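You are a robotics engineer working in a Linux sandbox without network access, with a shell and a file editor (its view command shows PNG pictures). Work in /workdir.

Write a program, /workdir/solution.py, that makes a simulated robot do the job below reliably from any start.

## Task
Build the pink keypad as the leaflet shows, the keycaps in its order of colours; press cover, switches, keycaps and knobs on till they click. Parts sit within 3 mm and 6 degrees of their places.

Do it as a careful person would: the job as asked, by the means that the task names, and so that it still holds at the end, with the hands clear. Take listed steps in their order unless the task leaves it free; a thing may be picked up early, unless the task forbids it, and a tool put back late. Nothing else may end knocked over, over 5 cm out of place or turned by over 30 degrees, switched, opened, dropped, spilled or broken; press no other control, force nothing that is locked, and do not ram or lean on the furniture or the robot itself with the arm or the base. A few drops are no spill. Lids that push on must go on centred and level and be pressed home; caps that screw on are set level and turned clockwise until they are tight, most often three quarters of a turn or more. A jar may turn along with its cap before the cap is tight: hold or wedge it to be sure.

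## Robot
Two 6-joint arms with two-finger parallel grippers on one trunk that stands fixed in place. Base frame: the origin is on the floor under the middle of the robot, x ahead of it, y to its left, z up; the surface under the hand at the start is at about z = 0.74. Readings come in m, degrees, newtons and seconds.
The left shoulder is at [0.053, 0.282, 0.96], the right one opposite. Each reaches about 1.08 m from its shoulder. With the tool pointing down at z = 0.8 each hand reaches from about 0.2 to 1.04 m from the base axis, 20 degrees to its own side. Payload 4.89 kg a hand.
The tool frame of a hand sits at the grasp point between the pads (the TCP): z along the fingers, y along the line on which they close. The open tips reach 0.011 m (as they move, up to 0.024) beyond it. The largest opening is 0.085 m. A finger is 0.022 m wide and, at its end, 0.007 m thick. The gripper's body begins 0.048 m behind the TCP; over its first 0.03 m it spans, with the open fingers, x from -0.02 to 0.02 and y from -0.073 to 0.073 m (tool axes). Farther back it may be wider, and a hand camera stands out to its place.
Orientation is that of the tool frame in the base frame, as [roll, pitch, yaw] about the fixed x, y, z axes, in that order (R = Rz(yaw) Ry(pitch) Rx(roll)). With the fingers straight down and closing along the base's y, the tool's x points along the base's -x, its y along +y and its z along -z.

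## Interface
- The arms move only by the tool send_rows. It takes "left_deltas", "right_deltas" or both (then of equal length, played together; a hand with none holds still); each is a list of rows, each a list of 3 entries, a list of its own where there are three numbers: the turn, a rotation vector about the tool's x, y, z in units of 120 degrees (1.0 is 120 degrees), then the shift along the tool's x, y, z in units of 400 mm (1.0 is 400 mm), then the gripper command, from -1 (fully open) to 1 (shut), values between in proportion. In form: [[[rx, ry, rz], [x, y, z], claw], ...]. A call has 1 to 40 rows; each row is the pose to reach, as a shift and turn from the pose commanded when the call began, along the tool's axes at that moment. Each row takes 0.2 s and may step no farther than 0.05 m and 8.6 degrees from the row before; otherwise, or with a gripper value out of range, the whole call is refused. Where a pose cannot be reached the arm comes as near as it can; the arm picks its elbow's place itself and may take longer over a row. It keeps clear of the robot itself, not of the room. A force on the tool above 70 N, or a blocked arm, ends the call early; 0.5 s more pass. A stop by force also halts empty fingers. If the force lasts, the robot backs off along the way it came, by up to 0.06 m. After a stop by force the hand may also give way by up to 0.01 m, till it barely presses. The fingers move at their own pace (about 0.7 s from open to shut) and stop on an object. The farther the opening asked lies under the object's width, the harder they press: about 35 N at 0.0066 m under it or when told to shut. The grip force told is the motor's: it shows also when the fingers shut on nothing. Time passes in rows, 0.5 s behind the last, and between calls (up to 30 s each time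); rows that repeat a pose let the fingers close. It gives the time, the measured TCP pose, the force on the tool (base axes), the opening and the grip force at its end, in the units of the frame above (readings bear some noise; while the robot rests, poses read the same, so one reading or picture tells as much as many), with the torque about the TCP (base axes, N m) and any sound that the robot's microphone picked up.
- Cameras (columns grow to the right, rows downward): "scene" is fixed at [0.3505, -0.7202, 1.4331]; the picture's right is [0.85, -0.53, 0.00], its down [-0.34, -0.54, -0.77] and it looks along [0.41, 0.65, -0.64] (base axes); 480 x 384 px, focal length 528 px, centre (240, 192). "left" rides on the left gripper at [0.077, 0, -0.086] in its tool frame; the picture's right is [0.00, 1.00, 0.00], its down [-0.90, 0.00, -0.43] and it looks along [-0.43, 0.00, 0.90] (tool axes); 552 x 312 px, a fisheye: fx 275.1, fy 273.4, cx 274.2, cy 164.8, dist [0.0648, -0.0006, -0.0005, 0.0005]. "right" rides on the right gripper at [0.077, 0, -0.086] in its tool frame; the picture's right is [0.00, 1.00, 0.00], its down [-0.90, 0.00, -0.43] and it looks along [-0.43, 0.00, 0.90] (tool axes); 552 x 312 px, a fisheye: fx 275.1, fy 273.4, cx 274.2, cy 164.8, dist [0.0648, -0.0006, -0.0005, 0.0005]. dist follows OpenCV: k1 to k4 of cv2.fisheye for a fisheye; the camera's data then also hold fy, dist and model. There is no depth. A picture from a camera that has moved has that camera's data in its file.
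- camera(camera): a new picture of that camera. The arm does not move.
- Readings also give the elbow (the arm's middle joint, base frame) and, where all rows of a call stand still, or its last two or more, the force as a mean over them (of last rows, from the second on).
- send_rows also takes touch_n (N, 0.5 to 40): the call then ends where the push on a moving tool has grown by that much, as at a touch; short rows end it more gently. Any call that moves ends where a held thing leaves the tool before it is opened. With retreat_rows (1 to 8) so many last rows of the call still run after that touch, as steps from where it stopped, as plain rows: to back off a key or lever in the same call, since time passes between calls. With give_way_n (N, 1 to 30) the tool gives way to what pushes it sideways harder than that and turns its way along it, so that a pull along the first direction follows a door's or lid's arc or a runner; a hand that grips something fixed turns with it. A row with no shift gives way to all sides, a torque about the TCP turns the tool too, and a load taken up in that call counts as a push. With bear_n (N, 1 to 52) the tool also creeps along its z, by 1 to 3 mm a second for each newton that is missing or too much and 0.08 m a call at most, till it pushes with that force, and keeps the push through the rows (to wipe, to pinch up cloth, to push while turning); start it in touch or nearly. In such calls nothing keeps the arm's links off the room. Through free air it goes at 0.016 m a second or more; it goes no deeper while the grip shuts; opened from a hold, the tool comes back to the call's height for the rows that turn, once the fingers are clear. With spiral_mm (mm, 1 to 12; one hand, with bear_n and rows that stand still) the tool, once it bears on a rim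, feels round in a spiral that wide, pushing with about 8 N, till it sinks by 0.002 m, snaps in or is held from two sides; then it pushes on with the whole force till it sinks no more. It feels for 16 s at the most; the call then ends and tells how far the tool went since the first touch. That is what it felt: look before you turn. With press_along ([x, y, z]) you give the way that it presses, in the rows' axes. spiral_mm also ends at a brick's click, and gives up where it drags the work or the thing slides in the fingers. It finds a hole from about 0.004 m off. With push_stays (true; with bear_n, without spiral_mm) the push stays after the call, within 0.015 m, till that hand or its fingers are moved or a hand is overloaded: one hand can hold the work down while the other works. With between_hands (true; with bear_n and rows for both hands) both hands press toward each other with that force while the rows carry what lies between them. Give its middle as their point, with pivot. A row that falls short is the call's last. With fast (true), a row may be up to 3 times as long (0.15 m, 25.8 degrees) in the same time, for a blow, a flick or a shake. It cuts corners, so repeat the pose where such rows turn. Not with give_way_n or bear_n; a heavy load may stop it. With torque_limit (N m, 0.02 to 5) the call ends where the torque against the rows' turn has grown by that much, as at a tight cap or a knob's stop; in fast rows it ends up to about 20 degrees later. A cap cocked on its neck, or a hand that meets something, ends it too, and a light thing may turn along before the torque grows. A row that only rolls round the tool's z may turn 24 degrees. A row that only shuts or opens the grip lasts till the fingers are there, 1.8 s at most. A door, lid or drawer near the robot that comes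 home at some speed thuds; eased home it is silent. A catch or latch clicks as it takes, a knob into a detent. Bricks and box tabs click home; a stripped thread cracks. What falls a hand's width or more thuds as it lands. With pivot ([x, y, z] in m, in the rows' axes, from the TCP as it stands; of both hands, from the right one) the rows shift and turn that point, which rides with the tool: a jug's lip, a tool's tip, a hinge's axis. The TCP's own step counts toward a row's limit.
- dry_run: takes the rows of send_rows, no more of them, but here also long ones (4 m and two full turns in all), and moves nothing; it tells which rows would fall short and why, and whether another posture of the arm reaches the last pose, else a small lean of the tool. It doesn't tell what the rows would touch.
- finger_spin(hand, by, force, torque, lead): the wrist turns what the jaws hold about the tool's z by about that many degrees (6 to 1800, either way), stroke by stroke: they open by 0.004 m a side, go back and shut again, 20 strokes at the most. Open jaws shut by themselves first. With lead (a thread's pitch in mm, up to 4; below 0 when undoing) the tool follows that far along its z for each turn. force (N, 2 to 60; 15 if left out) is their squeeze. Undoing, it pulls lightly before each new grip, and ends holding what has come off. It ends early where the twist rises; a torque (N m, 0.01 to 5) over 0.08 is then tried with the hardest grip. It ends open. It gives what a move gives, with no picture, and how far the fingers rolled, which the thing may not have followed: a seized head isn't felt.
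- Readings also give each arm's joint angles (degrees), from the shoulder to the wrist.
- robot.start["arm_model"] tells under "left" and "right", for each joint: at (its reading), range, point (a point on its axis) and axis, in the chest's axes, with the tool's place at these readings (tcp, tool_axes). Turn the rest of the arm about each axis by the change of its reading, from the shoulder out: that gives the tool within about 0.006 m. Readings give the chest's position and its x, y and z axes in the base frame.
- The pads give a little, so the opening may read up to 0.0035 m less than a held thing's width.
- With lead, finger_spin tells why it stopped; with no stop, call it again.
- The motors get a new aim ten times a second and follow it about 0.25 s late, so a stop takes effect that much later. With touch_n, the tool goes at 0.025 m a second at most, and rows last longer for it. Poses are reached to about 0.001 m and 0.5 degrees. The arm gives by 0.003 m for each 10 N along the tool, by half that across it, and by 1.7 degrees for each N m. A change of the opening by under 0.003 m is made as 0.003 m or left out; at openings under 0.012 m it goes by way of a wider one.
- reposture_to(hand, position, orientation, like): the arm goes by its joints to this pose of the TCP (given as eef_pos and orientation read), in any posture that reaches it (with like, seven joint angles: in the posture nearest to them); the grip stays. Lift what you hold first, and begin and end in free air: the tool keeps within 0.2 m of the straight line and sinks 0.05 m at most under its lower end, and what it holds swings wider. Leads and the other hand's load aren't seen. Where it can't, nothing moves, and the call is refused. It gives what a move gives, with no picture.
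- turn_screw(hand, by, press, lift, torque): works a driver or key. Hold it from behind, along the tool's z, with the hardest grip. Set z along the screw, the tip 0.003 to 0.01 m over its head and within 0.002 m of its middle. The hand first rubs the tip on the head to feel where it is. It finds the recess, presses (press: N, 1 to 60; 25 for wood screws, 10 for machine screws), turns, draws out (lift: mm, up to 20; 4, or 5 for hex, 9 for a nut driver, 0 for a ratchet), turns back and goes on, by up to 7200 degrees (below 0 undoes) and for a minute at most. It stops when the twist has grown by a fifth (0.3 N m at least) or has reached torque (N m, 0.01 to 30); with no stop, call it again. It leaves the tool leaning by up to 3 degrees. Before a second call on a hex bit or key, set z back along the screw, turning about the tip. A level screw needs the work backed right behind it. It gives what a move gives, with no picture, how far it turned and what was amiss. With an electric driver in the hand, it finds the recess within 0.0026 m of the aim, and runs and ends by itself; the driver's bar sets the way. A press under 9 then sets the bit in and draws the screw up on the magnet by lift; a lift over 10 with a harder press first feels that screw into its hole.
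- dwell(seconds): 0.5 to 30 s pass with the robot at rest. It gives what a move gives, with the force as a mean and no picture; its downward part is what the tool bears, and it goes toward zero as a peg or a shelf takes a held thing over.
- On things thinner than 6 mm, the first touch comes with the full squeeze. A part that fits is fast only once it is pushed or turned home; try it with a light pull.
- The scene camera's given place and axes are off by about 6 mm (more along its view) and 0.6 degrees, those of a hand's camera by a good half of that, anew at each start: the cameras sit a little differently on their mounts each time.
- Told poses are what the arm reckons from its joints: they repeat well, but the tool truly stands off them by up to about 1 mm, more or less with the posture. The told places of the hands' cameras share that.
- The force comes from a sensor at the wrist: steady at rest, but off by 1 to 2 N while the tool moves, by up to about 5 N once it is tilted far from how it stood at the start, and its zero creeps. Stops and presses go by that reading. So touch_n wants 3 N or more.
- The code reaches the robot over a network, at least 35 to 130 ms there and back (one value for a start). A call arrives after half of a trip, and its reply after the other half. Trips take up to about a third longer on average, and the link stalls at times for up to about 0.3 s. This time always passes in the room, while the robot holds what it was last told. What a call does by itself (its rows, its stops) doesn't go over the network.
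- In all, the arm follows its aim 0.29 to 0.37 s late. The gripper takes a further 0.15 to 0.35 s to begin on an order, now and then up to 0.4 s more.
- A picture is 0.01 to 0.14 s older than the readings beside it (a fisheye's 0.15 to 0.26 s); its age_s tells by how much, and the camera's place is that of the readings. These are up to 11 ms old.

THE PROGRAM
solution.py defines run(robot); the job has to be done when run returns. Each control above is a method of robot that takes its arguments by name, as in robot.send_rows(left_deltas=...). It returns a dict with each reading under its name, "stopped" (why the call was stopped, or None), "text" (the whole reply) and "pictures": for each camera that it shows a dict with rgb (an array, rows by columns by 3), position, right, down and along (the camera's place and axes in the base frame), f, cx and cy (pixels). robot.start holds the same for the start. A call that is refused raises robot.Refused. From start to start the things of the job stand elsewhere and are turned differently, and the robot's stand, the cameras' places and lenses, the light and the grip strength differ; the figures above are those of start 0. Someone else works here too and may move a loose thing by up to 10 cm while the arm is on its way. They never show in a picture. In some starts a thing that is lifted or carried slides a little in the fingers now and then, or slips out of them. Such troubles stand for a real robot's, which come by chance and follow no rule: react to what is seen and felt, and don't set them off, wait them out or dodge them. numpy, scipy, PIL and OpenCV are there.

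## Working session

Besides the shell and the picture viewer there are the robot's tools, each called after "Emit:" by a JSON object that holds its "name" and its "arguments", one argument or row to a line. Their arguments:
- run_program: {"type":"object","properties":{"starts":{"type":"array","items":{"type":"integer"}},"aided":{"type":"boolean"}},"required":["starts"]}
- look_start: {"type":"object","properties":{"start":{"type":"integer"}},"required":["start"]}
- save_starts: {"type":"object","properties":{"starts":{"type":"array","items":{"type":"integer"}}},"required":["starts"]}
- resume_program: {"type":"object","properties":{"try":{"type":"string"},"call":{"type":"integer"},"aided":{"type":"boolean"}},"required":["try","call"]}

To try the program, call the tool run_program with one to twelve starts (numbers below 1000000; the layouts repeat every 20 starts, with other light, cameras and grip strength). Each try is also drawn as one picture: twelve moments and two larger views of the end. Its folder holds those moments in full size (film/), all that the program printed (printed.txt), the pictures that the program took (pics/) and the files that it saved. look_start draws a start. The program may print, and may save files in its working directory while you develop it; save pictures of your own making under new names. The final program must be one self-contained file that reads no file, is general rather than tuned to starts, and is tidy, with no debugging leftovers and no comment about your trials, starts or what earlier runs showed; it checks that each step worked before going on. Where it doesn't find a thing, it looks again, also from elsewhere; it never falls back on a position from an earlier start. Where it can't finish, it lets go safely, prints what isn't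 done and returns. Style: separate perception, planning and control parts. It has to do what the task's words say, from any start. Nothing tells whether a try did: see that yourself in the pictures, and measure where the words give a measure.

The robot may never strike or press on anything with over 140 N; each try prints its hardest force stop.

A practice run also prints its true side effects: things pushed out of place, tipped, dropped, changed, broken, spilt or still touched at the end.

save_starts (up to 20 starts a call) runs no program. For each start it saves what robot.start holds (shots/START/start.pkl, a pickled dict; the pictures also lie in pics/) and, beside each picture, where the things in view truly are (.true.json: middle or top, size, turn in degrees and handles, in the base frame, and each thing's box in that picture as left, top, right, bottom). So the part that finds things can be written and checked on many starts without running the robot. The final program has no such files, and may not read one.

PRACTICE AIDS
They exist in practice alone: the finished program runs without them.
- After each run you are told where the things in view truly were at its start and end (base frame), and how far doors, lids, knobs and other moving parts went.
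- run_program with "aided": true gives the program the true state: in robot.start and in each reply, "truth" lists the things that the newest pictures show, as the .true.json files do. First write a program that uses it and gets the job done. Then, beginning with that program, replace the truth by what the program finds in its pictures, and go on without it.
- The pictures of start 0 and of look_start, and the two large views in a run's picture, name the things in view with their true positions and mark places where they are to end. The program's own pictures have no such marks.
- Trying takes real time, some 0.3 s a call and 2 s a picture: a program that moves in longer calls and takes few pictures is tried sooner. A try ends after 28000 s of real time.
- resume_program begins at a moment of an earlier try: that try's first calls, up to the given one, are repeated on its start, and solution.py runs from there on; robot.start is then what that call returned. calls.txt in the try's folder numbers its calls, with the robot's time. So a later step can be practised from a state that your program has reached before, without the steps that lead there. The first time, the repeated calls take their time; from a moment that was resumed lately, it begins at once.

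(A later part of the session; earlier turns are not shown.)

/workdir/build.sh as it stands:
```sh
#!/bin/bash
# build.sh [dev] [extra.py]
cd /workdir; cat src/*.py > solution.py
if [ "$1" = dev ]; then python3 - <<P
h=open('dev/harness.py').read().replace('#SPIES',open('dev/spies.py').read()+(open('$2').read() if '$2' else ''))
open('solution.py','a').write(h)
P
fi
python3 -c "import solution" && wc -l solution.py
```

```bash
cd /workdir && cp -r src /tmp/src_v5 && ./build.sh dev
```

```text
2017 solution.py
```

Emit:
{"name": "run_program", "arguments": {
  "starts": [110,111,112,113,114,115,116,117,118,119],
  "aided": true
}}

```text
start 110: the program ran to its end; ended at 789 s after 505 calls; force stops 0; side effects: none; picture: runs/039_start110/film.png
truly, at the start (base frame, m): keypad case middle [0.661, -0.001, 0.75], turned -96.0 degrees; keypad battery middle [0.686, -0.29, 0.745], turned -32.0 degrees; keypad board middle [0.475, 0.144, 0.759], turned -175.0 degrees; keypad cover middle [0.569, -0.06, 0.746], turned -96.0 degrees; key switch middle [0.645, 0.2, 0.748], turned -97.0 degrees; white keycap middle [0.459, -0.311, 0.745], turned -142.0 degrees; key switch middle [0.624, 0.137, 0.748], turned -141.0 degrees; yellow keycap middle [0.539, -0.198, 0.745], turned -163.0 degrees; key switch middle [0.406, 0.147, 0.748], turned 111.0 degrees; teal keycap middle [0.765, -0.261, 0.745], turned 11.0 degrees; key switch middle [0.784, -0.012, 0.748], turned -91.0 degrees; purple keycap middle [0.63, -0.27, 0.745], turned 30.0 degrees; key switch middle [0.698, 0.141, 0.748], turned -51.0 degrees; red keycap middle [0.48, -0.165, 0.745], turned 129.0 degrees; key switch middle [0.702, 0.206, 0.748], turned -140.0 degrees; green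 keycap middle [0.735, -0.083, 0.745], turned 160.0 degrees
truly, at the end (base frame, m): keypad case middle [0.661, 0.0, 0.75], turned -97.0 degrees; keypad battery middle [0.663, 0.0, 0.75], turned 83.0 degrees; keypad board middle [0.663, 0.0, 0.766], turned -97.0 degrees; keypad cover middle [0.663, 0.0, 0.758], turned -97.0 degrees; key switch middle [0.664, 0.011, 0.766], turned -97.0 degrees; white keycap middle [0.67, 0.054, 0.775], turned 32.0 degrees; key switch middle [0.67, 0.054, 0.766], turned -97.0 degrees; yellow keycap middle [0.667, 0.033, 0.775], turned -176.0 degrees; key switch middle [0.656, -0.055, 0.766], turned -7.0 degrees; teal keycap middle [0.664, 0.011, 0.775], turned 4.0 degrees; key switch middle [0.667, 0.033, 0.766], turned -97.0 degrees; purple keycap middle [0.662, -0.011, 0.775], turned -158.0 degrees; key switch middle [0.662, -0.011, 0.766], turned 172.0 degrees; red keycap middle [0.659, -0.033, 0.775], turned 121.0 degrees; key switch middle [0.659, -0.033, 0.766], turned 173.0 degrees; green keycap middle [0.656, -0.055, 0.775], turned 153.0 degrees
END done 17 real 672

start 111: the program ran to its end; ended at 800 s after 522 calls; force stops 0; side effects: none; picture: runs/039_start111/film.png
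truly, at the start (base frame, m): keypad case middle [0.601, 0.005, 0.75], turned -87.0 degrees; keypad battery middle [0.66, -0.157, 0.745], turned 5.0 degrees; keypad board middle [0.436, 0.021, 0.761], turned -148.0 degrees; keypad cover middle [0.517, 0.004, 0.746], turned -93.0 degrees; key switch middle [0.671, 0.139, 0.748], turned -177.0 degrees; white keycap middle [0.69, -0.1, 0.745], turned -84.0 degrees; key switch middle [0.545, 0.204, 0.748], turned 75.0 degrees; yellow keycap middle [0.676, -0.202, 0.745], turned 111.0 degrees; key switch middle [0.542, 0.311, 0.748], turned 8.0 degrees; teal keycap middle [0.739, -0.155, 0.745], turned 35.0 degrees; key switch middle [0.707, 0.002, 0.748], turned 61.0 degrees; purple keycap middle [0.54, -0.144, 0.745], turned -150.0 degrees; key switch middle [0.633, 0.229, 0.748], turned 56.0 degrees; red keycap middle [0.708, -0.262, 0.745], turned -47.0 degrees; key switch middle [0.488, 0.141, 0.748], turned 57.0 degrees; green keycap middle [0.55, -0.292, 0.745], turned 76.0 degrees
truly, at the end (base frame, m): keypad case middle [0.602, 0.005, 0.75], turned -87.0 degrees; keypad battery middle [0.604, 0.005, 0.75], turned 93.0 degrees; keypad board middle [0.604, 0.006, 0.766], turned -87.0 degrees; keypad cover middle [0.604, 0.005, 0.758], turned -87.0 degrees; key switch middle [0.604, 0.016, 0.766], turned -177.0 degrees; white keycap middle [0.601, 0.06, 0.775], turned 99.0 degrees; key switch middle [0.601, 0.06, 0.766], turned 93.0 degrees; yellow keycap middle [0.602, 0.038, 0.775], turned 111.0 degrees; key switch middle [0.607, -0.049, 0.766], turned 3.0 degrees; teal keycap middle [0.604, 0.016, 0.775], turned 38.0 degrees; key switch middle [0.602, 0.038, 0.766], turned 93.0 degrees; purple keycap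 middle [0.605, -0.006, 0.775], turned 33.0 degrees; key switch middle [0.605, -0.006, 0.766], turned -177.0 degrees; red keycap middle [0.606, -0.027, 0.775], turned -44.0 degrees; key switch middle [0.606, -0.027, 0.766], turned 93.0 degrees; green keycap middle [0.607, -0.049, 0.775], turned -29.0 degrees
END done 17 real 643

start 112: the program ran to its end; ended at 845 s after 514 calls; force stops 0; side effects: none; picture: runs/039_start112/film.png
truly, at the start (base frame, m): keypad case middle [0.716, -0.18, 0.75], turned -86.0 degrees; keypad battery middle [0.824, -0.194, 0.745], turned 61.0 degrees; keypad board middle [0.609, -0.15, 0.761], turned 72.0 degrees; keypad cover middle [0.619, -0.178, 0.746], turned -89.0 degrees; key switch middle [0.663, 0.224, 0.748], turned -91.0 degrees; white keycap middle [0.502, -0.21, 0.745], turned -100.0 degrees; key switch middle [0.686, -0.005, 0.748], turned -138.0 degrees; yellow keycap middle [0.857, -0.4, 0.745], turned -6.0 degrees; key switch middle [0.722, 0.018, 0.748], turned -176.0 degrees; teal keycap middle [0.895, -0.422, 0.745], turned -29.0 degrees; key switch middle [0.619, 0.156, 0.748], turned -140.0 degrees; purple keycap middle [0.544, -0.322, 0.745], turned -21.0 degrees; key switch middle [0.488, -0.056, 0.748], turned 162.0 degrees; red keycap middle [0.833, -0.271, 0.745], turned 13.0 degrees; key switch middle [0.801, -0.097, 0.748], turned 169.0 degrees; green keycap middle [0.45, -0.327, 0.745], turned 41.0 degrees
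truly, at the end (base frame, m): keypad case middle [0.716, -0.183, 0.75], turned -87.0 degrees; keypad battery middle [0.718, -0.183, 0.75], turned 93.0 degrees; keypad board middle [0.718, -0.183, 0.766], turned -87.0 degrees; keypad cover middle [0.718, -0.183, 0.758], turned -87.0 degrees; key switch middle [0.717, -0.172, 0.766], turned -87.0 degrees; white keycap middle [0.715, -0.128, 0.775], turned 84.0 degrees; key switch middle [0.716, -0.15, 0.766], turned -177.0 degrees; yellow keycap middle [0.716, -0.15, 0.775], turned -62.0 degrees; key switch middle [0.72, -0.216, 0.766], turned -177.0 degrees; teal keycap middle [0.717, -0.172, 0.775], turned -86.0 degrees; key switch middle [0.715, -0.128, 0.766], turned -178.0 degrees; purple keycap middle [0.719, -0.194, 0.775], turned 162.0 degrees; key switch middle [0.719, -0.194, 0.766], turned 3.0 degrees; red keycap middle [0.72, -0.216, 0.775], turned 16.0 degrees; key switch middle [0.721, -0.238, 0.766], turned -177.0 degrees; green keycap middle [0.721, -0.238, 0.775], turned 43.0 degrees
END done 17 real 746

start 113: the program ran to its end; ended at 739 s after 487 calls; force stops 0; side effects: none; picture: runs/039_start113/film.png
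truly, at the start (base frame, m): keypad case middle [0.651, -0.122, 0.75], turned 90.0 degrees; keypad battery middle [0.604, -0.391, 0.745], turned -96.0 degrees; keypad board middle [0.553, 0.136, 0.75], turned -174.0 degrees; keypad cover middle [0.562, -0.108, 0.746], turned -92.0 degrees; key switch middle [0.759, 0.13, 0.748], turned 63.0 degrees; white keycap middle [0.789, -0.322, 0.745], turned -109.0 degrees; key switch middle [0.45, 0.046, 0.748], turned 19.0 degrees; yellow keycap middle [0.5, -0.101, 0.745], turned 123.0 degrees; key switch middle [0.629, 0.04, 0.748], turned -132.0 degrees; teal keycap middle [0.505, -0.224, 0.745], turned 63.0 degrees; key switch middle [0.772, -0.211, 0.748], turned 168.0 degrees; purple keycap middle [0.564, -0.294, 0.745], turned 163.0 degrees; key switch middle [0.725, -0.256, 0.748], turned -24.0 degrees; red keycap middle [0.655, -0.266, 0.745], turned -86.0 degrees; key switch middle [0.458, 0.158, 0.748], turned -7.0 degrees; green keycap middle [0.696, -0.299, 0.745], turned -137.0 degrees
truly, at the end (base frame, m): keypad case middle [0.653, -0.121, 0.75], turned 90.0 degrees; keypad battery middle [0.651, -0.121, 0.75], turned 90.0 degrees; keypad board middle [0.65, -0.122, 0.766], turned 90.0 degrees; keypad cover middle [0.65, -0.121, 0.758], turned 90.0 degrees; key switch middle [0.65, -0.132, 0.766], turned 90.0 degrees; white keycap middle [0.65, -0.176, 0.775], turned 71.0 degrees; key switch middle [0.65, -0.176, 0.766], turned 0.0 degrees; yellow keycap middle [0.65, -0.154, 0.775], turned -59.0 degrees; key switch middle [0.65, -0.11, 0.766], turned 90.0 degrees; teal keycap middle [0.65, -0.132, 0.775], turned 63.0 degrees; key switch middle [0.65, -0.088, 0.766], turned -180.0 degrees; purple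 keycap middle [0.65, -0.11, 0.775], turned -17.0 degrees; key switch middle [0.65, -0.154, 0.766], turned 1.0 degrees; red keycap middle [0.65, -0.088, 0.775], turned -86.0 degrees; key switch middle [0.65, -0.066, 0.766], turned 0.0 degrees; green keycap middle [0.65, -0.066, 0.775], turned -137.0 degrees
END done 17 real 623

start 114: the program ran to its end; ended at 818 s after 508 calls; force stops 0; side effects: none; picture: runs/039_start114/film.png
truly, at the start (base frame, m): keypad case middle [0.597, -0.106, 0.75], turned -90.0 degrees; keypad battery middle [0.608, -0.309, 0.745], turned 33.0 degrees; keypad board middle [0.71, 0.128, 0.762], turned 119.0 degrees; keypad cover middle [0.512, -0.144, 0.746], turned 93.0 degrees; key switch middle [0.448, -0.022, 0.748], turned -4.0 degrees; white keycap middle [0.381, -0.286, 0.745], turned 139.0 degrees; key switch middle [0.396, -0.098, 0.748], turned 125.0 degrees; yellow keycap middle [0.666, -0.018, 0.745], turned -54.0 degrees; key switch middle [0.393, 0.09, 0.748], turned 47.0 degrees; teal keycap middle [0.657, -0.158, 0.745], turned 76.0 degrees; key switch middle [0.712, -0.088, 0.748], turned -55.0 degrees; purple keycap middle [0.719, -0.317, 0.745], turned 67.0 degrees; key switch middle [0.434, 0.02, 0.748], turned 90.0 degrees; red keycap middle [0.394, -0.208, 0.745], turned -32.0 degrees; key switch middle [0.563, 0.139, 0.748], turned -51.0 degrees; green keycap middle [0.533, -0.28, 0.745], turned 146.0 degrees
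truly, at the end (base frame, m): keypad case middle [0.599, -0.107, 0.75], turned -90.0 degrees; keypad battery middle [0.602, -0.107, 0.75], turned -90.0 degrees; keypad board middle [0.602, -0.107, 0.766], turned -90.0 degrees; keypad cover middle [0.602, -0.107, 0.758], turned -90.0 degrees; key switch middle [0.602, -0.074, 0.766], turned 0.0 degrees; white keycap middle [0.602, -0.052, 0.775], turned -42.0 degrees; key switch middle [0.602, -0.162, 0.766], turned 90.0 degrees; yellow keycap middle [0.602, -0.074, 0.775], turned -52.0 degrees; key switch middle [0.602, -0.14, 0.766], turned 0.0 degrees; teal keycap middle [0.602, -0.096, 0.775], turned 76.0 degrees; key switch middle [0.602, -0.118, 0.766], turned 90.0 degrees; purple keycap middle [0.602, -0.118, 0.775], turned -113.0 degrees; key switch middle [0.602, -0.052, 0.766], turned -90.0 degrees; red keycap middle [0.602, -0.14, 0.775], turned -33.0 degrees; key switch middle [0.602, -0.096, 0.766], turned -90.0 degrees; green keycap middle [0.602, -0.162, 0.775], turned 147.0 degrees
END done 17 real 662

start 115: the program ran to its end; ended at 789 s after 489 calls; force stops 0; side effects: none; picture: runs/039_start115/film.png
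truly, at the start (base frame, m): keypad case middle [0.673, 0.029, 0.75], turned -93.0 degrees; keypad battery middle [0.785, -0.255, 0.745], turned -33.0 degrees; keypad board middle [0.59, 0.225, 0.75], turned -153.0 degrees; keypad cover middle [0.579, -0.034, 0.746], turned -86.0 degrees; key switch middle [0.456, 0.071, 0.748], turned 142.0 degrees; white keycap middle [0.762, -0.125, 0.745], turned -93.0 degrees; key switch middle [0.741, -0.013, 0.748], turned 89.0 degrees; yellow keycap middle [0.712, -0.295, 0.745], turned 11.0 degrees; key switch middle [0.747, 0.276, 0.748], turned -99.0 degrees; teal keycap middle [0.652, -0.244, 0.745], turned 42.0 degrees; key switch middle [0.588, -0.201, 0.748], turned 175.0 degrees; purple keycap middle [0.646, -0.201, 0.745], turned -171.0 degrees; key switch middle [0.5, -0.034, 0.748], turned 40.0 degrees; red keycap middle [0.727, -0.176, 0.745], turned -134.0 degrees; key switch middle [0.448, -0.026, 0.748], turned 20.0 degrees; green keycap middle [0.496, 0.006, 0.745], turned 13.0 degrees
truly, at the end (base frame, m): keypad case middle [0.671, 0.03, 0.75], turned -92.0 degrees; keypad battery middle [0.674, 0.03, 0.75], turned 88.0 degrees; keypad board middle [0.674, 0.03, 0.766], turned -92.0 degrees; keypad cover middle [0.674, 0.03, 0.758], turned -92.0 degrees; key switch middle [0.672, -0.003, 0.766], turned 88.0 degrees; white keycap middle [0.675, 0.085, 0.775], turned 85.0 degrees; key switch middle [0.673, 0.019, 0.766], turned -92.0 degrees; yellow keycap middle [0.675, 0.063, 0.775], turned 13.0 degrees; key switch middle [0.672, -0.025, 0.766], turned -92.0 degrees; teal keycap middle [0.674, 0.041, 0.775], turned 40.0 degrees; key switch middle [0.674, 0.041, 0.766], turned 178.0 degrees;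 purple keycap middle [0.673, 0.019, 0.775], turned 7.0 degrees; key switch middle [0.675, 0.085, 0.766], turned -2.0 degrees; red keycap middle [0.672, -0.003, 0.775], turned -137.0 degrees; key switch middle [0.675, 0.063, 0.766], turned -2.0 degrees; green keycap middle [0.672, -0.025, 0.775], turned 11.0 degrees
END done 17 real 645

start 116: the program ran to its end; ended at 824 s after 493 calls; force stops 0; side effects: none; picture: runs/039_start116/film.png
truly, at the start (base frame, m): keypad case middle [0.613, -0.15, 0.75], turned -90.0 degrees; keypad battery middle [0.538, -0.295, 0.745], turned -9.0 degrees; keypad board middle [0.433, -0.066, 0.75], turned -135.0 degrees; keypad cover middle [0.446, -0.162, 0.746], turned 39.0 degrees; key switch middle [0.55, 0.099, 0.748], turned -122.0 degrees; white keycap middle [0.534, -0.379, 0.745], turned -136.0 degrees; key switch middle [0.597, 0.076, 0.748], turned -178.0 degrees; yellow keycap middle [0.604, -0.014, 0.745], turned -120.0 degrees; key switch middle [0.434, 0.117, 0.748], turned -109.0 degrees; teal keycap middle [0.605, -0.347, 0.745], turned 123.0 degrees; key switch middle [0.673, -0.242, 0.748], turned -140.0 degrees; purple keycap middle [0.71, -0.408, 0.745], turned -159.0 degrees; key switch middle [0.681, -0.158, 0.748], turned -148.0 degrees; red keycap middle [0.48, -0.443, 0.745], turned 134.0 degrees; key switch middle [0.655, 0.1, 0.748], turned -87.0 degrees; green keycap middle [0.721, -0.365, 0.745], turned 109.0 degrees
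truly, at the end (base frame, m): keypad case middle [0.613, -0.151, 0.75], turned -90.0 degrees; keypad battery middle [0.616, -0.15, 0.75], turned -90.0 degrees; keypad board middle [0.615, -0.151, 0.766], turned -90.0 degrees; keypad cover middle [0.616, -0.151, 0.758], turned -90.0 degrees; key switch middle [0.616, -0.14, 0.766], turned -90.0 degrees; white keycap middle [0.616, -0.096, 0.775], turned 44.0 degrees; key switch middle [0.616, -0.184, 0.766], turned 180.0 degrees; yellow keycap middle [0.616, -0.118, 0.775], turned -171.0 degrees; key switch middle [0.616, -0.162, 0.766], turned 89.0 degrees; teal keycap middle [0.616, -0.14, 0.775], turned 123.0 degrees; key switch middle [0.616, -0.118, 0.766], turned 180.0 degrees; purple keycap middle [0.616, -0.162, 0.775], turned 20.0 degrees; key switch middle [0.615, -0.206, 0.766], turned -180.0 degrees; red keycap middle [0.616, -0.184, 0.775], turned 133.0 degrees; key switch middle [0.616, -0.096, 0.766], turned 90.0 degrees; green keycap middle [0.615, -0.206, 0.775], turned 108.0 degrees
END done 17 real 642

start 117: the program ran to its end; ended at 854 s after 547 calls; force stops 0; side effects: none; picture: runs/039_start117/film.png
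truly, at the start (base frame, m): keypad case middle [0.601, -0.035, 0.75], turned -94.0 degrees; keypad battery middle [0.7, -0.255, 0.745], turned -140.0 degrees; keypad board middle [0.404, 0.202, 0.75], turned 100.0 degrees; keypad cover middle [0.468, -0.248, 0.746], turned 14.0 degrees; key switch middle [0.737, -0.046, 0.748], turned 172.0 degrees; white keycap middle [0.419, -0.097, 0.745], turned 138.0 degrees; key switch middle [0.513, 0.167, 0.748], turned 44.0 degrees; yellow keycap middle [0.707, -0.102, 0.745], turned -25.0 degrees; key switch middle [0.566, 0.177, 0.748], turned 80.0 degrees; teal keycap middle [0.638, -0.269, 0.745], turned -157.0 degrees; key switch middle [0.672, 0.143, 0.748], turned 107.0 degrees; purple keycap middle [0.747, -0.139, 0.745], turned -174.0 degrees; key switch middle [0.475, 0.202, 0.748], turned -131.0 degrees; red keycap middle [0.736, -0.341, 0.745], turned -103.0 degrees; key switch middle [0.377, 0.163, 0.748], turned 135.0 degrees; green keycap middle [0.696, -0.141, 0.745], turned -170.0 degrees
truly, at the end (base frame, m): keypad case middle [0.602, -0.038, 0.75], turned -94.0 degrees; keypad battery middle [0.605, -0.038, 0.75], turned 86.0 degrees; keypad board middle [0.604, -0.038, 0.766], turned -94.0 degrees; keypad cover middle [0.604, -0.038, 0.758], turned -94.0 degrees; key switch middle [0.602, -0.071, 0.766], turned 177.0 degrees; white keycap middle [0.608, 0.017, 0.775], turned -46.0 degrees; key switch middle [0.604, -0.049, 0.766], turned 176.0 degrees; yellow keycap middle [0.606, -0.005, 0.775], turned -104.0 degrees; key switch middle [0.606, -0.005, 0.766], turned 86.0 degrees; teal keycap middle [0.605, -0.027, 0.775], turned -160.0 degrees; key switch middle [0.601, -0.093, 0.766],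 turned 86.0 degrees; purple keycap middle [0.604, -0.049, 0.775], turned 3.0 degrees; key switch middle [0.608, 0.017, 0.766], turned -94.0 degrees; red keycap middle [0.602, -0.071, 0.775], turned -107.0 degrees; key switch middle [0.605, -0.027, 0.766], turned 176.0 degrees; green keycap middle [0.601, -0.093, 0.775], turned -173.0 degrees
switch: it slipped out of the fingers
END done 17 real 699

start 118: the program ran to its end; ended at 797 s after 493 calls; force stops 0; side effects: none; picture: runs/039_start118/film.png
truly, at the start (base frame, m): keypad case middle [0.605, -0.101, 0.75], turned -92.0 degrees; keypad battery middle [0.64, -0.292, 0.745], turned -3.0 degrees; keypad board middle [0.642, 0.118, 0.75], turned 48.0 degrees; keypad cover middle [0.523, -0.131, 0.746], turned -85.0 degrees; key switch middle [0.476, 0.159, 0.748], turned -139.0 degrees; white keycap middle [0.62, -0.343, 0.745], turned 126.0 degrees; key switch middle [0.515, 0.105, 0.748], turned -70.0 degrees; yellow keycap middle [0.708, -0.259, 0.745], turned -2.0 degrees; key switch middle [0.726, -0.13, 0.748], turned -95.0 degrees; teal keycap middle [0.486, -0.357, 0.745], turned -174.0 degrees; key switch middle [0.601, -0.256, 0.748], turned 24.0 degrees; purple keycap middle [0.437, -0.093, 0.745], turned 18.0 degrees; key switch middle [0.419, 0.021, 0.748], turned -180.0 degrees; red keycap middle [0.503, -0.311, 0.745], turned 80.0 degrees; key switch middle [0.717, -0.084, 0.748], turned 55.0 degrees; green keycap middle [0.787, -0.383, 0.745], turned 180.0 degrees
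truly, at the end (base frame, m): keypad case middle [0.61, -0.101, 0.75], turned -91.0 degrees; keypad battery middle [0.613, -0.101, 0.75], turned -91.0 degrees; keypad board middle [0.612, -0.101, 0.766], turned -91.0 degrees; keypad cover middle [0.612, -0.101, 0.758], turned -91.0 degrees; key switch middle [0.613, -0.09, 0.766], turned 179.0 degrees; white keycap middle [0.613, -0.046, 0.775], turned -55.0 degrees; key switch middle [0.612, -0.112, 0.766], turned 89.0 degrees; yellow keycap middle [0.613, -0.068, 0.775], turned 2.0 degrees; key switch middle [0.613, -0.068, 0.766], turned -1.0 degrees; teal keycap middle [0.613, -0.09, 0.775], turned -175.0 degrees; key switch middle [0.611, -0.156, 0.766], turned -1.0 degrees; purple keycap middle [0.612, -0.112, 0.775], turned -162.0 degrees; key switch middle [0.612, -0.134, 0.766], turned 179.0 degrees; red keycap middle [0.612, -0.134, 0.775], turned 79.0 degrees; key switch middle [0.613, -0.046, 0.766], turned 89.0 degrees; green keycap middle [0.611, -0.156, 0.775], turned 29.0 degrees
END done 17 real 659

start 119: the program ran to its end; ended at 877 s after 534 calls; force stops 0; side effects: none; picture: runs/039_start119/film.png
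truly, at the start (base frame, m): keypad case middle [0.648, -0.05, 0.75], turned -94.0 degrees; keypad battery middle [0.728, -0.16, 0.745], turned 58.0 degrees; keypad board middle [0.606, 0.152, 0.75], turned -12.0 degrees; keypad cover middle [0.517, -0.035, 0.746], turned 84.0 degrees; key switch middle [0.573, 0.251, 0.748], turned 81.0 degrees; white keycap middle [0.47, -0.305, 0.745], turned 168.0 degrees; key switch middle [0.471, 0.147, 0.748], turned 72.0 degrees; yellow keycap middle [0.609, -0.286, 0.745], turned -84.0 degrees; key switch middle [0.583, -0.121, 0.748], turned -93.0 degrees; teal keycap middle [0.567, -0.172, 0.745], turned -113.0 degrees; key switch middle [0.635, 0.244, 0.748], turned -102.0 degrees; purple keycap middle [0.397, -0.247, 0.745], turned -31.0 degrees; key switch middle [0.62, 0.082, 0.748], turned 102.0 degrees; red keycap middle [0.443, -0.004, 0.745], turned 77.0 degrees; key switch middle [0.504, 0.294, 0.748], turned 175.0 degrees; green keycap middle [0.588, 0.046, 0.745], turned 108.0 degrees
truly, at the end (base frame, m): keypad case middle [0.651, -0.049, 0.75], turned -94.0 degrees; keypad battery middle [0.654, -0.05, 0.75], turned 86.0 degrees; keypad board middle [0.654, -0.049, 0.766], turned -94.0 degrees; keypad cover middle [0.654, -0.05, 0.758], turned -94.0 degrees; key switch middle [0.651, -0.083, 0.766], turned 86.0 degrees; white keycap middle [0.658, 0.005, 0.775], turned -15.0 degrees; key switch middle [0.658, 0.005, 0.766], turned 86.0 degrees; yellow keycap middle [0.656, -0.017, 0.775], turned -94.0 degrees; key switch middle [0.65, -0.105, 0.766], turned -95.0 degrees; teal keycap middle [0.655, -0.039, 0.775], turned -118.0 degrees; key switch middle [0.656, -0.017, 0.766], turned -94.0 degrees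; purple keycap middle [0.653, -0.061, 0.775], turned 145.0 degrees; key switch middle [0.655, -0.039, 0.766], turned 86.0 degrees; red keycap middle [0.651, -0.083, 0.775], turned 73.0 degrees; key switch middle [0.653, -0.061, 0.766], turned -4.0 degrees; green keycap middle [0.65, -0.105, 0.775], turned 103.0 degrees
board: the fingers met something
END done 17 real 755
```

```bash
cd /workdir && ls && wc -l src/*.py && cat build.sh && cat src/00_head.py && cat src/80_job.py
```

```text
build.sh
dev
last.sh
montage.py
pics
resume.sh
runs
shots
shots.sh
show.sh
solution.py
src
start0
trace.txt
v.py
viz
   20 src/00_head.py
   70 src/10_geometry.py
  155 src/20_models.py
  109 src/30_view.py
  106 src/40_fit.py
  185 src/50_find.py
  141 src/52_fallen.py
   99 src/55_leaflet.py
  348 src/60_plan.py
  129 src/70_arm.py
  558 src/80_job.py
 1920 total
#!/bin/bash
# build.sh [dev] [extra.py]
cd /workdir; cat src/*.py > solution.py
if [ "$1" = dev ]; then python3 - <<P
h=open('dev/harness.py').read().replace('#SPIES',open('dev/spies.py').read()+(open('$2').read() if '$2' else ''))
open('solution.py','a').write(h)
P
fi
python3 -c "import solution" && wc -l solution.py
"""Builds the pink keypad: battery, board, cover, six switches, six keycaps and two knobs.

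The right hand's camera surveys the table, reads the order of colours off the leaflet and measures
each part and its seat by fitting edge models. Each part is then picked, checked in the fingers,
lowered till it touches and, where it clicks, pressed till the click is heard.
"""
import itertools
from collections import Counter
from contextlib import suppress
from dataclasses import dataclass, field, replace
from functools import cache, cached_property

import cv2
import numpy as np
from numpy.linalg import inv, norm
from scipy.ndimage import minimum_filter1d
from scipy.optimize import least_squares
from scipy.spatial.transform import Rotation




# ---------------------------------------------------------------------------------------------
# The job: looking
# ---------------------------------------------------------------------------------------------

TABLE_HEIGHT = 740.0
TRIES = 16
LEEWAY = 1.3                    # how much higher than planned a part that is in may seem to be
FAINT, CLEAR = 0.3, 0.45        # qualities from which a fallen part counts as maybe and as surely found


class Scout:
    """Takes the camera round and keeps what is known about the table: the places where parts seem to lie,
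    those emptied since the last survey, the grips on a fallen part that failed, and the steps that are done."""

    def __init__(self, robot):
        self.arm = Arm(robot, 'right')
        self.table, self.terrain, self.keypad = TABLE_HEIGHT, None, None
        self.views, self.past, self.surveys = [], None, 0
        self.places, self.just_emptied, self.failed = {}, [], []
        self.done = []

    def travel(self, goal, rest=3):
        arm = self.arm
        arm.follow(route(arm.aim, goal, self.terrain, arm.load) if self.terrain else line(arm.aim, goal), rest)

    def rise(self, rest=0):
        self.arm.move(lifted(self.arm.aim, self.table, self.arm.load), rest)

    def look_from(self, tool):
        self.travel(tool)
        return self.arm.look()

    def look_over(self, keypad):
        return [self.look_from(tool) for tool in overhead(keypad, self.terrain, self.arm.load)]

    def survey(self):
        """Picture the whole table, each time from somewhat other places."""
        aside = (0, 35, -35)[self.surveys % 3]
        if self.arm.load is None:
            self.arm.set_opening(85)
        views = []
        for x, y, lean in SURVEY:
            views.append(self.look_from(hand_at(x - abs(aside), y + aside, self.table + 245, lean=lean)))
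        self.views, self.places, self.just_emptied, self.surveys = views, {}, [], self.surveys + 1
        self.terrain = Terrain(views, self.table)

    def calibrate(self):
        for _ in range(3):
            for _, where in candidates(self.views, COVER, self.table)[:1]:
                poses = stations(place(where) + (0, 0, 10), CALIBRATION, self.terrain)
                views = [self.look_from(tool) for tool in poses]
                if calibrate(views, COVER, where) is not None:
                    self.past, self.terrain = Past(self.views), Terrain(self.views, self.table)
                    return
            self.survey()
        raise Stuck('the camera could not be checked against the cover')

    def find_keypad(self):
        """Find the case, with whatever is built into it, and tell its ends apart by the black tab."""
        part = keypad_after(self.done)
        for _ in range(3):
            fits = [fit_lying(self.views, part, where, 8) for _, where in candidates(self.views, part, self.table)[:3]]
            if fits:
                guess = max(fits, key=lambda fit: fit.quality).pose
                views = self.look_over(guess)
                fit = fit_edges(views, part.edges, guess, (4, 4, 2, 0, 0, 2), (9, 9, 3, 0.1, 0.1, 9))
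                contrast = mark_contrast([views[0], views[-1]], fit.pose, TAB)
                if fit.quality > 0.4 and abs(contrast) > 0.2:
                    self.keypad = flat(*place(fit.pose), yaw_of(fit.pose) + 180 * (contrast > 0))
                    self.table = self.terrain.table = fit.pose[2, 3]
                    return
            self.survey()
        raise Stuck('the case was not found')

    def read_leaflet(self):
        views = []
        self.arm.set_opening(85)
        for aside in (-90, -30, -150, 30, -60, -120, 0, 90):
            y = self.keypad[1, 3] + aside
            tool = hand_at(self.terrain.foot(y, 100) - 70, y, self.table + 115, lean=38)
            views.append(self.look_from(tool))
            order = read_order(views)
            if order:
                return order
        raise Stuck('the leaflet could not be read')

    def measure_keypad(self, views, edges=None):
        """Bring the keypad's pose up to date. False if it isn't about where it was."""
        edges = keypad_after(self.done).edges if edges is None else edges
        fit = fit_edges(views, edges, self.keypad, (7, 4, 0, 0, 0, 2), (9, 9, 0.3, 0.05, 0.05, 9))
        if fit.quality < 0.4 or len(fit.points) < 20:
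            return False
        self.keypad = flat(*place(fit.pose), yaw_of(fit.pose))
        return True

    def places_of(self, part, weakest=0.72):
        """The list of places where the part is thought to lie upright, likeliest first."""
        if part not in self.places:
            self.places[part] = [
                where for score, where in candidates(self.views, part, self.table)
                if (score > 0.25 if part.long else score > weakest and not on_keypad(self.keypad, where))
                and all(apart(where, other) > 12 for other in self.just_emptied)]
        return self.places[part]

    def locate(self, part, where):
        """The pose of a part that the survey shows near where. A long one that doesn't
        plainly lie flat is looked at from nearer by."""
        if not part.long:
            fit = fit_lying(self.views, part, where, 6)
            return fit.pose if fit.quality > 0.3 else where
        fit = fit_resting(self.views, part, where, thorough=False)
        if fit.quality < 0.75 or tilt_of(fit.pose) > 3 or perched(part, fit.pose, self.table):
            poses = [tool for tool in overhead(where, self.terrain, self.arm.load) if strain(tool, self.terrain) == 0]
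            views = [self.look_from(tool) for tool in poses]
            fit = fit_resting(views if len(views) > 2 else views + self.views, part, where, thorough=True)
        return fit.pose

    def examine(self, part, spots, loose=False):
        """Look from all round for a fallen part at these spots. Returns its fit and the views."""
        self.arm.set_opening(85)
        poses = stations(spots.mean(0) + (0, 0, 7), ALL_ROUND, self.terrain)[:4]
        if len(poses) < 2:
            return Fit(np.eye(4)), []
        views = [self.look_from(tool) for tool in sorted(poses, key=heading)]
        built_in = [apply(self.keypad @ step.seat, step.part.middle) for step in self.done[3:]]
        return fit_fallen(views, part, spots, loose, built_in), views

    def examine_table(self, part, where):
        steps = np.arange(-part.size[0] - 9, part.size[0] + 10, 3)
        spots = box_corners(where[0, 3] + steps, where[1, 3] + steps, (self.table, self.table + 11))
        fit, views = self.examine(part, spots)
        mistaken = on_keypad(self.keypad, part.centred(fit.pose)) or self.past.explains(part, fit.pose)
        return Fit(fit.pose) if mistaken else fit, views

    def examine_keypad(self, part):
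        results = []
        for middle in (-70, 0, 70):
            spots = box_corners(np.arange(middle - 36, middle + 37, 3), np.arange(-24, 25, 3), (0,))
            spots[:, 2] = relief(self.done, spots)
            fit, views = self.examine(part, apply(self.keypad, spots), loose=True)
            beside = fit.quality > FAINT and not on_keypad(self.keypad, part.centred(fit.pose))
            results.append(self.examine_table(part, fit.pose) if beside else (fit, views))
        return results

    def failed_at(self, where):
        return [tool for middle, tool in self.failed if apart(middle, where) < 10]

    def search(self, part, dropped):
        """Seek a small part that isn't where it was: on the table and, if it was dropped and doesn't clearly
        show there, on the keypad. A switch that stands upright may be another one. Returns its fit and the views."""
        def merit(fit):
            where = part.centred(fit.pose)
            doubt = 0.1 if on_keypad(self.keypad, where) else 0.15 * (part is SWITCH and tilt_of(where) < 20)
            return fit.quality - doubt - 0.06 * len(self.failed_at(where))

        self.survey()
        places = strays(self.views, self.past, part, self.terrain, keypad_block(self.keypad, self.done))
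        places = [where for where in places if within_reach(where, self.terrain)]
        results = [(Fit(np.eye(4)), [])] + [self.examine_table(part, where) for where in places[:3]]
        if dropped and max(merit(fit) for fit, _ in results) < CLEAR:
            results += self.examine_keypad(part)
        return max(results, key=lambda result: merit(result[0]))


# ---------------------------------------------------------------------------------------------
# The job: handling loose parts
# ---------------------------------------------------------------------------------------------

class Handler(Scout):
    """Picks parts up and lays them down. handled is the step whose part was touched and not yet left
    in order, held that part's pose in the tool's frame, and cover the loose cover's last known pose."""

    def __init__(self, robot):
        super().__init__(robot)
        self.handled, self.held, self.cover = None, None, None

    def likely_places(self, step):
        """Yields where the step's part may lie, and searches anew when these places run out."""
        for again in range(4):
            if again == 1:
                self.survey()
            elif again:
                self.recover(step, dropped=again > 2)
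            places = self.places_of(step.part, 0.5 if again > 1 else 0.72)
            while places:
                yield places.pop(0)

    def fetch(self, step):
        for _ in range(3):
            for where in self.likely_places(step):
                found = self.approach(step, where)
                if found:
                    break
            else:
                raise Stuck(f'no {step.part.name} was found')
            where, tool, makeshift = found
            self.grasp(step, where, tool, 2.0 if makeshift else 1.0)
            if not makeshift:
                return
            self.put_aside()
        raise Mishap('it could not be gripped squarely')

    def approach(self, step, where):
        """Measure the part from above and bring the open fingers over it.
        Returns its pose, the grip and how makeshift that is; None if it isn't there."""
        part, arm = step.part, self.arm
        where = self.locate(part, where)
        if part is COVER and self.cover is not None:
            where = where @ turn(z=180 * (abs(wrap(yaw_of(where) - yaw_of(self.cover))) > 90))
        tool, _ = best_grip(step, where, self.views, self.terrain, self.keypad, arm.aim)
        arm.set_opening(step.width + 11)
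        for _ in range(5):
            if max(strain(tool, self.terrain), strain(lookout(tool, self.terrain), self.terrain)) > BEARABLE:
                return None
            view = self.look_from(lookout(tool, self.terrain))
            where = close_estimate(view, part, where, self.table)
            if where is None:
                return None
            planned, (tool, makeshift) = tool, best_grip(step, where, [view], self.terrain, self.keypad, tool)
            if apart(planned, tool) > 6 or norm(rotation_vector(inv(planned) @ tool)) > 20:
                continue
            self.travel(lifted(tool, self.table), rest=0)
            arm.move(shift(z=24) @ tool)
            check = refit([arm.look()], part, where)
            if check.quality > 0.3 and apart(check.pose, where) < 2:
                return where, tool, makeshift
        return None

    def close_on(self, step, where, tool, width, leeway, short=2):
        """From just above, go down to the grip, or at most so far short of it, and shut the fingers."""
        arm = self.arm
        self.handled, arm.parted = step, None
        self.past.emptied.append((step.part, where))
        if arm.touch(tool, 5, stride=4) and norm(place(arm.tool) - place(tool)) > short:
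            self.make_room(step.part, where)
            raise Mishap('the fingers met something')
        arm.shut()
        if abs(arm.opening - width) > leeway:
            arm.release(width + 11)
            self.make_room(step.part, where)
            raise Mishap('the fingers did not close on it')
        self.just_emptied.append(where)
        for places in self.places.values():
            places[:] = [other for other in places if apart(other, where) > 12]

    def make_room(self, part, where):
        """After a grip has failed, drag the part away from its neighbours, or off the keypad."""
        middle, top = apply(where, part.middle), apply(where, part.body)[:, 2].max()
        tool = hand_at(*middle[:2], top + fingertip(0), heading(self.arm.aim))
        if part.size[0] < 20 and on_keypad(self.keypad, tool, margin=14):
            self.drag(*way_off(self.keypad, tool), top - middle[2])
        elif part is not BOARD and (not on_keypad(self.keypad, where) or part is COVER and tilt_of(where) > 8):
            self.drag(tool, way_out(part, where, tool, self.views, self.terrain), top - middle[2])

    def drag(self, tool, way, depth):
        """Feel with shut fingertips for a thing at this pose, or at most so far below, and slide it along."""
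        arm = self.arm
        self.rise()
        arm.shut()
        self.travel(shift(z=10) @ tool, rest=0)
        if arm.touch(shift(z=-depth) @ tool) and arm.height_over(tool) < 4:
            arm.wipe(way)

    def hold(self, held):
        self.held, self.arm.load = held, apply(held, self.handled.part.corners)

    def grasp(self, step, where, tool, leeway):
        self.close_on(step, where, tool, step.width, leeway)
        self.hold(in_fingers(step, inv(self.arm.tool) @ where))
        self.rise()

    def check_hold(self, view):
        """The pads don't centre the cover along its length, so it is measured in the fingers."""
        if self.handled.part is COVER:
            fit = fit_held(view, COVER, self.held)
            if fit.quality > 0.5:
                self.hold(fit.pose)

    def set_down(self):
        """Lay the held part on a free spot, as nearly upright as can be. Returns its pose there."""
        arm, part = self.arm, self.handled.part
        spot, seen = place(arm.aim), None
        for _ in range(4):
            spot = free_spot(part, self.terrain, spot)
            tool = laying(part, self.held, arm.opening, spot, self.terrain, arm.aim)
            if seen is not None and norm(spot - seen) < 20:
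                break
            self.terrain.note(self.look_from(lookout(tool, self.terrain, arm.load)))
            seen = spot
        self.travel(shift(z=15) @ tool, rest=0)
        arm.touch(shift(z=-6) @ tool)
        arm.release(arm.opening + 11)
        self.rise()
        self.follow_cover()
        return flat(*spot, yaw_of(tool @ self.held))

    def follow_cover(self):
        """Keep track of which way round the cover lies once it has left the fingers."""
        if self.handled.part is COVER and self.cover is not None:
            self.cover = self.arm.parted @ self.held

    def put_aside(self):
        """Lay down a part that is held upright, to be taken anew from there."""
        where = self.set_down()
        self.places_of(self.handled.part).insert(0, where)
        self.handled = None

    def recover(self, step, dropped, where=None):
        """Find a part again and, if it is a small one, stand it upright on the table. where is a hint."""
        part = step.part
        if part.long:
            self.survey()
            self.places_of(part).extend([where] * (where is not None))
            return
        for _ in range(6):
            fit, views = (None, []) if where is None else self.examine_table(part, where)
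            if not views or fit.quality < FAINT:
                fit, views = self.search(part, dropped)
            if fit.quality < FAINT:
                return
            astray = perched(part, fit.pose, self.table) or on_keypad(self.keypad, fit.pose)
            if tilt_of(fit.pose) < 20 and self.terrain.holds(fit.pose) and not astray:
                self.places_of(part).insert(0, flat(*place(fit.pose), yaw_of(fit.pose)))
                return
            self.pick_fallen(step, fit.pose, views)
            where = self.set_down()
        raise Mishap('it would not stand upright')

    def pick_fallen(self, step, where, views):
        """Take a part that lies anyhow, by the best grip that is unlike those that have just failed."""
        grips = rescue_grips(step.part, where, views, self.terrain, self.keypad, self.done)
        failed = self.failed_at(step.part.centred(where))
        tool, width = min(grips, key=lambda grip: (strain(grip[0], self.terrain) > BEARABLE,
                                                   any(alike(grip[0], other) for other in failed)))
        self.failed.append((step.part.centred(where), tool))
        if strain(tool, self.terrain) > BEARABLE:
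            raise Mishap('it seems to lie out of reach')
        self.arm.set_opening(width + 13)
        self.travel(shift(z=24) @ tool)
        self.close_on(step, where, tool, width, leeway=7, short=6)
        self.failed.clear()
        held = inv(self.arm.tool) @ where
        self.hold(shift(y=-apply(held, step.part.middle)[1]) @ held)
        self.rise()

    def tidy_up(self):
        """After a mishap, rise clear of everything and leave the part that was handled ready to be taken anew."""
        self.rise()
        if self.handled:
            step, dropped = self.handled, self.arm.load is None
            where = None if dropped else self.set_down()
            if dropped and step.part.long and self.arm.parted is not None:
                self.follow_cover()
                fell = self.arm.parted @ self.held
                where = flat(*place(fell)[:2], self.table, yaw_of(fell))
            self.recover(step, dropped, where)
            self.handled = None


# ---------------------------------------------------------------------------------------------
# The job: building
# ---------------------------------------------------------------------------------------------

class Builder(Handler):
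    def __init__(self, robot):
        super().__init__(robot)
        self.other_arm, self.steps = Arm(robot, 'left'), []

    def build(self):
        self.other_arm.move(hand_at(400, 500, 1050), rest=0)
        self.survey()
        self.calibrate()
        self.find_keypad()
        self.steps = steps_for(self.read_leaflet())
        for step in self.steps:
            self.carry_out(step)

    def carry_out(self, step):
        trouble = None
        for _ in range(TRIES):
            try:
                if not (trouble and self.dropped_over_seat(step) and self.press(step)):
                    self.attempt(step, trouble)
                self.done.append(step)
                self.handled = None
                return
            except Mishap as mishap:
                trouble = mishap
                print(f'{(self.handled or step).part.name}: {mishap}')
        raise Stuck(f'the {step.part.name} would not go in')

    def dropped_over_seat(self, step):
        """Whether the step's part is one that clicks and may have fallen right into its place."""
        arm = self.arm
        dropped = self.handled is step and arm.load is None and arm.parted is not None
        return dropped and step.force > 0 and apart(arm.parted @ self.held, self.keypad @ step.seat) < 10

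    def attempt(self, step, trouble):
        if trouble:
            self.tidy_up()
        if isinstance(trouble, Blocked):
            self.recover(step, dropped=True)
        if step.part is COVER and self.cover is None:
            self.tell_ends(step, next(later for later in self.steps if later.part is KEYCAPS['yellow']))
        self.fetch(step)
        self.install(step)

    def tell_ends(self, cover, keycap):
        """Find out which way round the cover lies. Its ends look alike, but a keycap catches only
        over its own hole; so one is tried there from both ends, gently and far short of its click."""
        trial = replace(keycap, seat=inv(cover.seat) @ keycap.seat)
        self.fetch(keycap)
        for where in itertools.islice(self.likely_places(cover), 3):
            where = self.locate(COVER, where)
            fitting = [way for way in (where, where @ turn(z=180)) if self.catches(trial, way)]
            if len(fitting) == 1:
                self.cover = fitting[0]
                self.places_of(COVER).insert(0, self.cover)
                self.put_aside()
                return
        self.put_aside()
        self.fetch(cover)
        self.put_aside()
        raise Mishap('its ends could not be told apart where it lay')

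    def catches(self, trial, cover):
        arm = self.arm
        seat = best_seating(trial, cover, self.held, self.terrain)
        above = lifted(cover @ seat @ inv(self.held), self.table, arm.load)
        fit = refit([self.look_from(lookout(above, self.terrain, arm.load))], COVER, cover)
        if fit.quality < 0.5:
            return False
        goal = flat(*place(fit.pose @ seat), yaw_of(fit.pose @ seat)) @ inv(self.held)
        self.travel(shift(z=20) @ goal, rest=0)
        arm.settle(shift(z=6) @ goal)
        caught = arm.touch(shift(z=-3) @ goal, 3, stride=0.5) and arm.height_over(goal) < CLICK_TRAVEL + 3
        self.rise()
        return caught

    def line_up(self, step):
        """Measure the keypad and bring the held part just over its seat, which is returned."""
        arm = self.arm
        for _ in range(3):
            seat = best_seating(step, self.keypad, self.held, self.terrain)
            above = lifted(self.keypad @ seat @ inv(self.held), self.table, arm.load)
            poses = ([ahead(above, 0, left) for left in (62, -62)] if step.part in (BATTERY, COVER)
                     else [lookout(above, self.terrain, arm.load)])
            views = [self.look_from(tool) for tool in poses]
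            if self.measure_keypad(views):
                self.check_hold(views[-1])
                hover = shift(z=step.entry + 7)
                self.travel(lifted(self.keypad @ seat @ inv(self.held), self.table, arm.load), rest=0)
                if arm.touch(hover @ self.keypad @ seat @ inv(self.held), 6, stride=4):
                    raise Blocked('something lies in its seat')
                arm.move(hover @ self.keypad @ seat @ inv(self.held), rest=1)
                view = arm.look()
                self.check_hold(view)
                if self.measure_keypad(views + [view]):
                    arm.settle(hover @ self.keypad @ seat @ inv(self.held))
                    if abs(arm.opening - step.width) > 2.5:
                        raise Mishap('it has slid in the fingers')
                    return seat
            self.survey()
            self.find_keypad()
        raise Mishap('the keypad would not stay in place')

    def install(self, step):
        arm = self.arm
        seat = self.line_up(step)
        goal = self.keypad @ seat @ inv(self.held)
        highest = CLICK_TRAVEL + LEEWAY if step.force else 2.1
        arm.clicked = False
        arm.touch(shift(z=-4) @ goal)
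        if not arm.clicked and arm.height_over(goal) > highest and step.part is not BOARD:
            arm.feel()
        if not arm.clicked and arm.height_over(goal) > highest:
            raise Mishap('it did not go in')
        if step.force:
            arm.push(step.force)
            if not arm.clicked:
                arm.feel()
                arm.push(1.3 * step.force)
        where = arm.tool @ self.held
        arm.release(step.width + 7)
        self.rise()
        if not step.force:
            self.check_laid(step, seat)
        elif not arm.clicked and not self.press(step):
            self.take_back(step, where)
            raise Mishap('it did not click')

    def press(self, step):
        """Feel with shut fingers whether the part sits ready in its seat, and press on it. True if it clicks."""
        arm = self.arm
        top = apply(self.keypad @ step.seat, (0, 0, step.part.size[2] + CLICK_TRAVEL + fingertip(0)))
        tool, arm.clicked = hand_at(*top, heading(arm.aim)), False
        self.rise()
        arm.shut()
        self.travel(shift(z=20) @ tool, rest=0)
        if arm.touch(shift(z=-4) @ tool) and arm.height_over(tool) < 3:
            arm.push(1.5 * step.force)
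        self.rise()
        return arm.clicked

    def check_laid(self, step, seat):
        """Look whether a part lies flat in its seat. An end that has just missed is nudged home."""
        for nudges_left in (2, 1, 0):
            views = self.look_over(self.keypad)
            self.measure_keypad(views, CASE_SHELL)
            fit, error = fit_laid(views, step.part, self.keypad @ seat)
            if fit.quality < 0.4:
                raise Mishap('it is not in the case')
            if error < 3:
                return
            if error > 10 or not nudges_left:
                break
            self.drag(*way_home(step.part, fit.pose, self.keypad @ seat, self.arm.aim), 6)
        self.take_back(step, fit.pose)
        raise Mishap('it was not lying in its seat')

    def take_back(self, step, where):
        tool = where @ inv(self.held)
        self.arm.set_opening(step.width + 7)
        self.travel(shift(z=24) @ tool)
        self.grasp(step, where, tool, 1.0)

    def inspect(self):
        """Look the finished keypad over; returns the steps whose parts don't show in their places."""
        self.arm.set_opening(85)
        views = self.look_over(self.keypad)
        self.measure_keypad(views)
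        return [step for step in self.steps
                if step.part.period == 0 and not shows(views, step.part, self.keypad @ step.seat)]

    def finish(self):
        """Lay down whatever is still in the fingers, and take the hand well clear."""
        for _ in range(TRIES):
            with suppress(Mishap):
                self.rise()
                if self.arm.load is not None:
                    self.set_down()
                self.travel(hand_at(500, -250, self.table + 245))
                return


def run(robot):
    builder = Builder(robot)
    try:
        builder.build()
        for step in builder.inspect():
            print(f'The {step.part.name} does not show in its place.')
    except (Stuck, Mishap) as trouble:
        left = [step.part.name for step in builder.steps[len(builder.done):]] if builder.steps else ['everything']
        print(f'Stopped because {trouble}. Not done: {", ".join(left) or "the last look"}.')
    finally:
        builder.finish()
```

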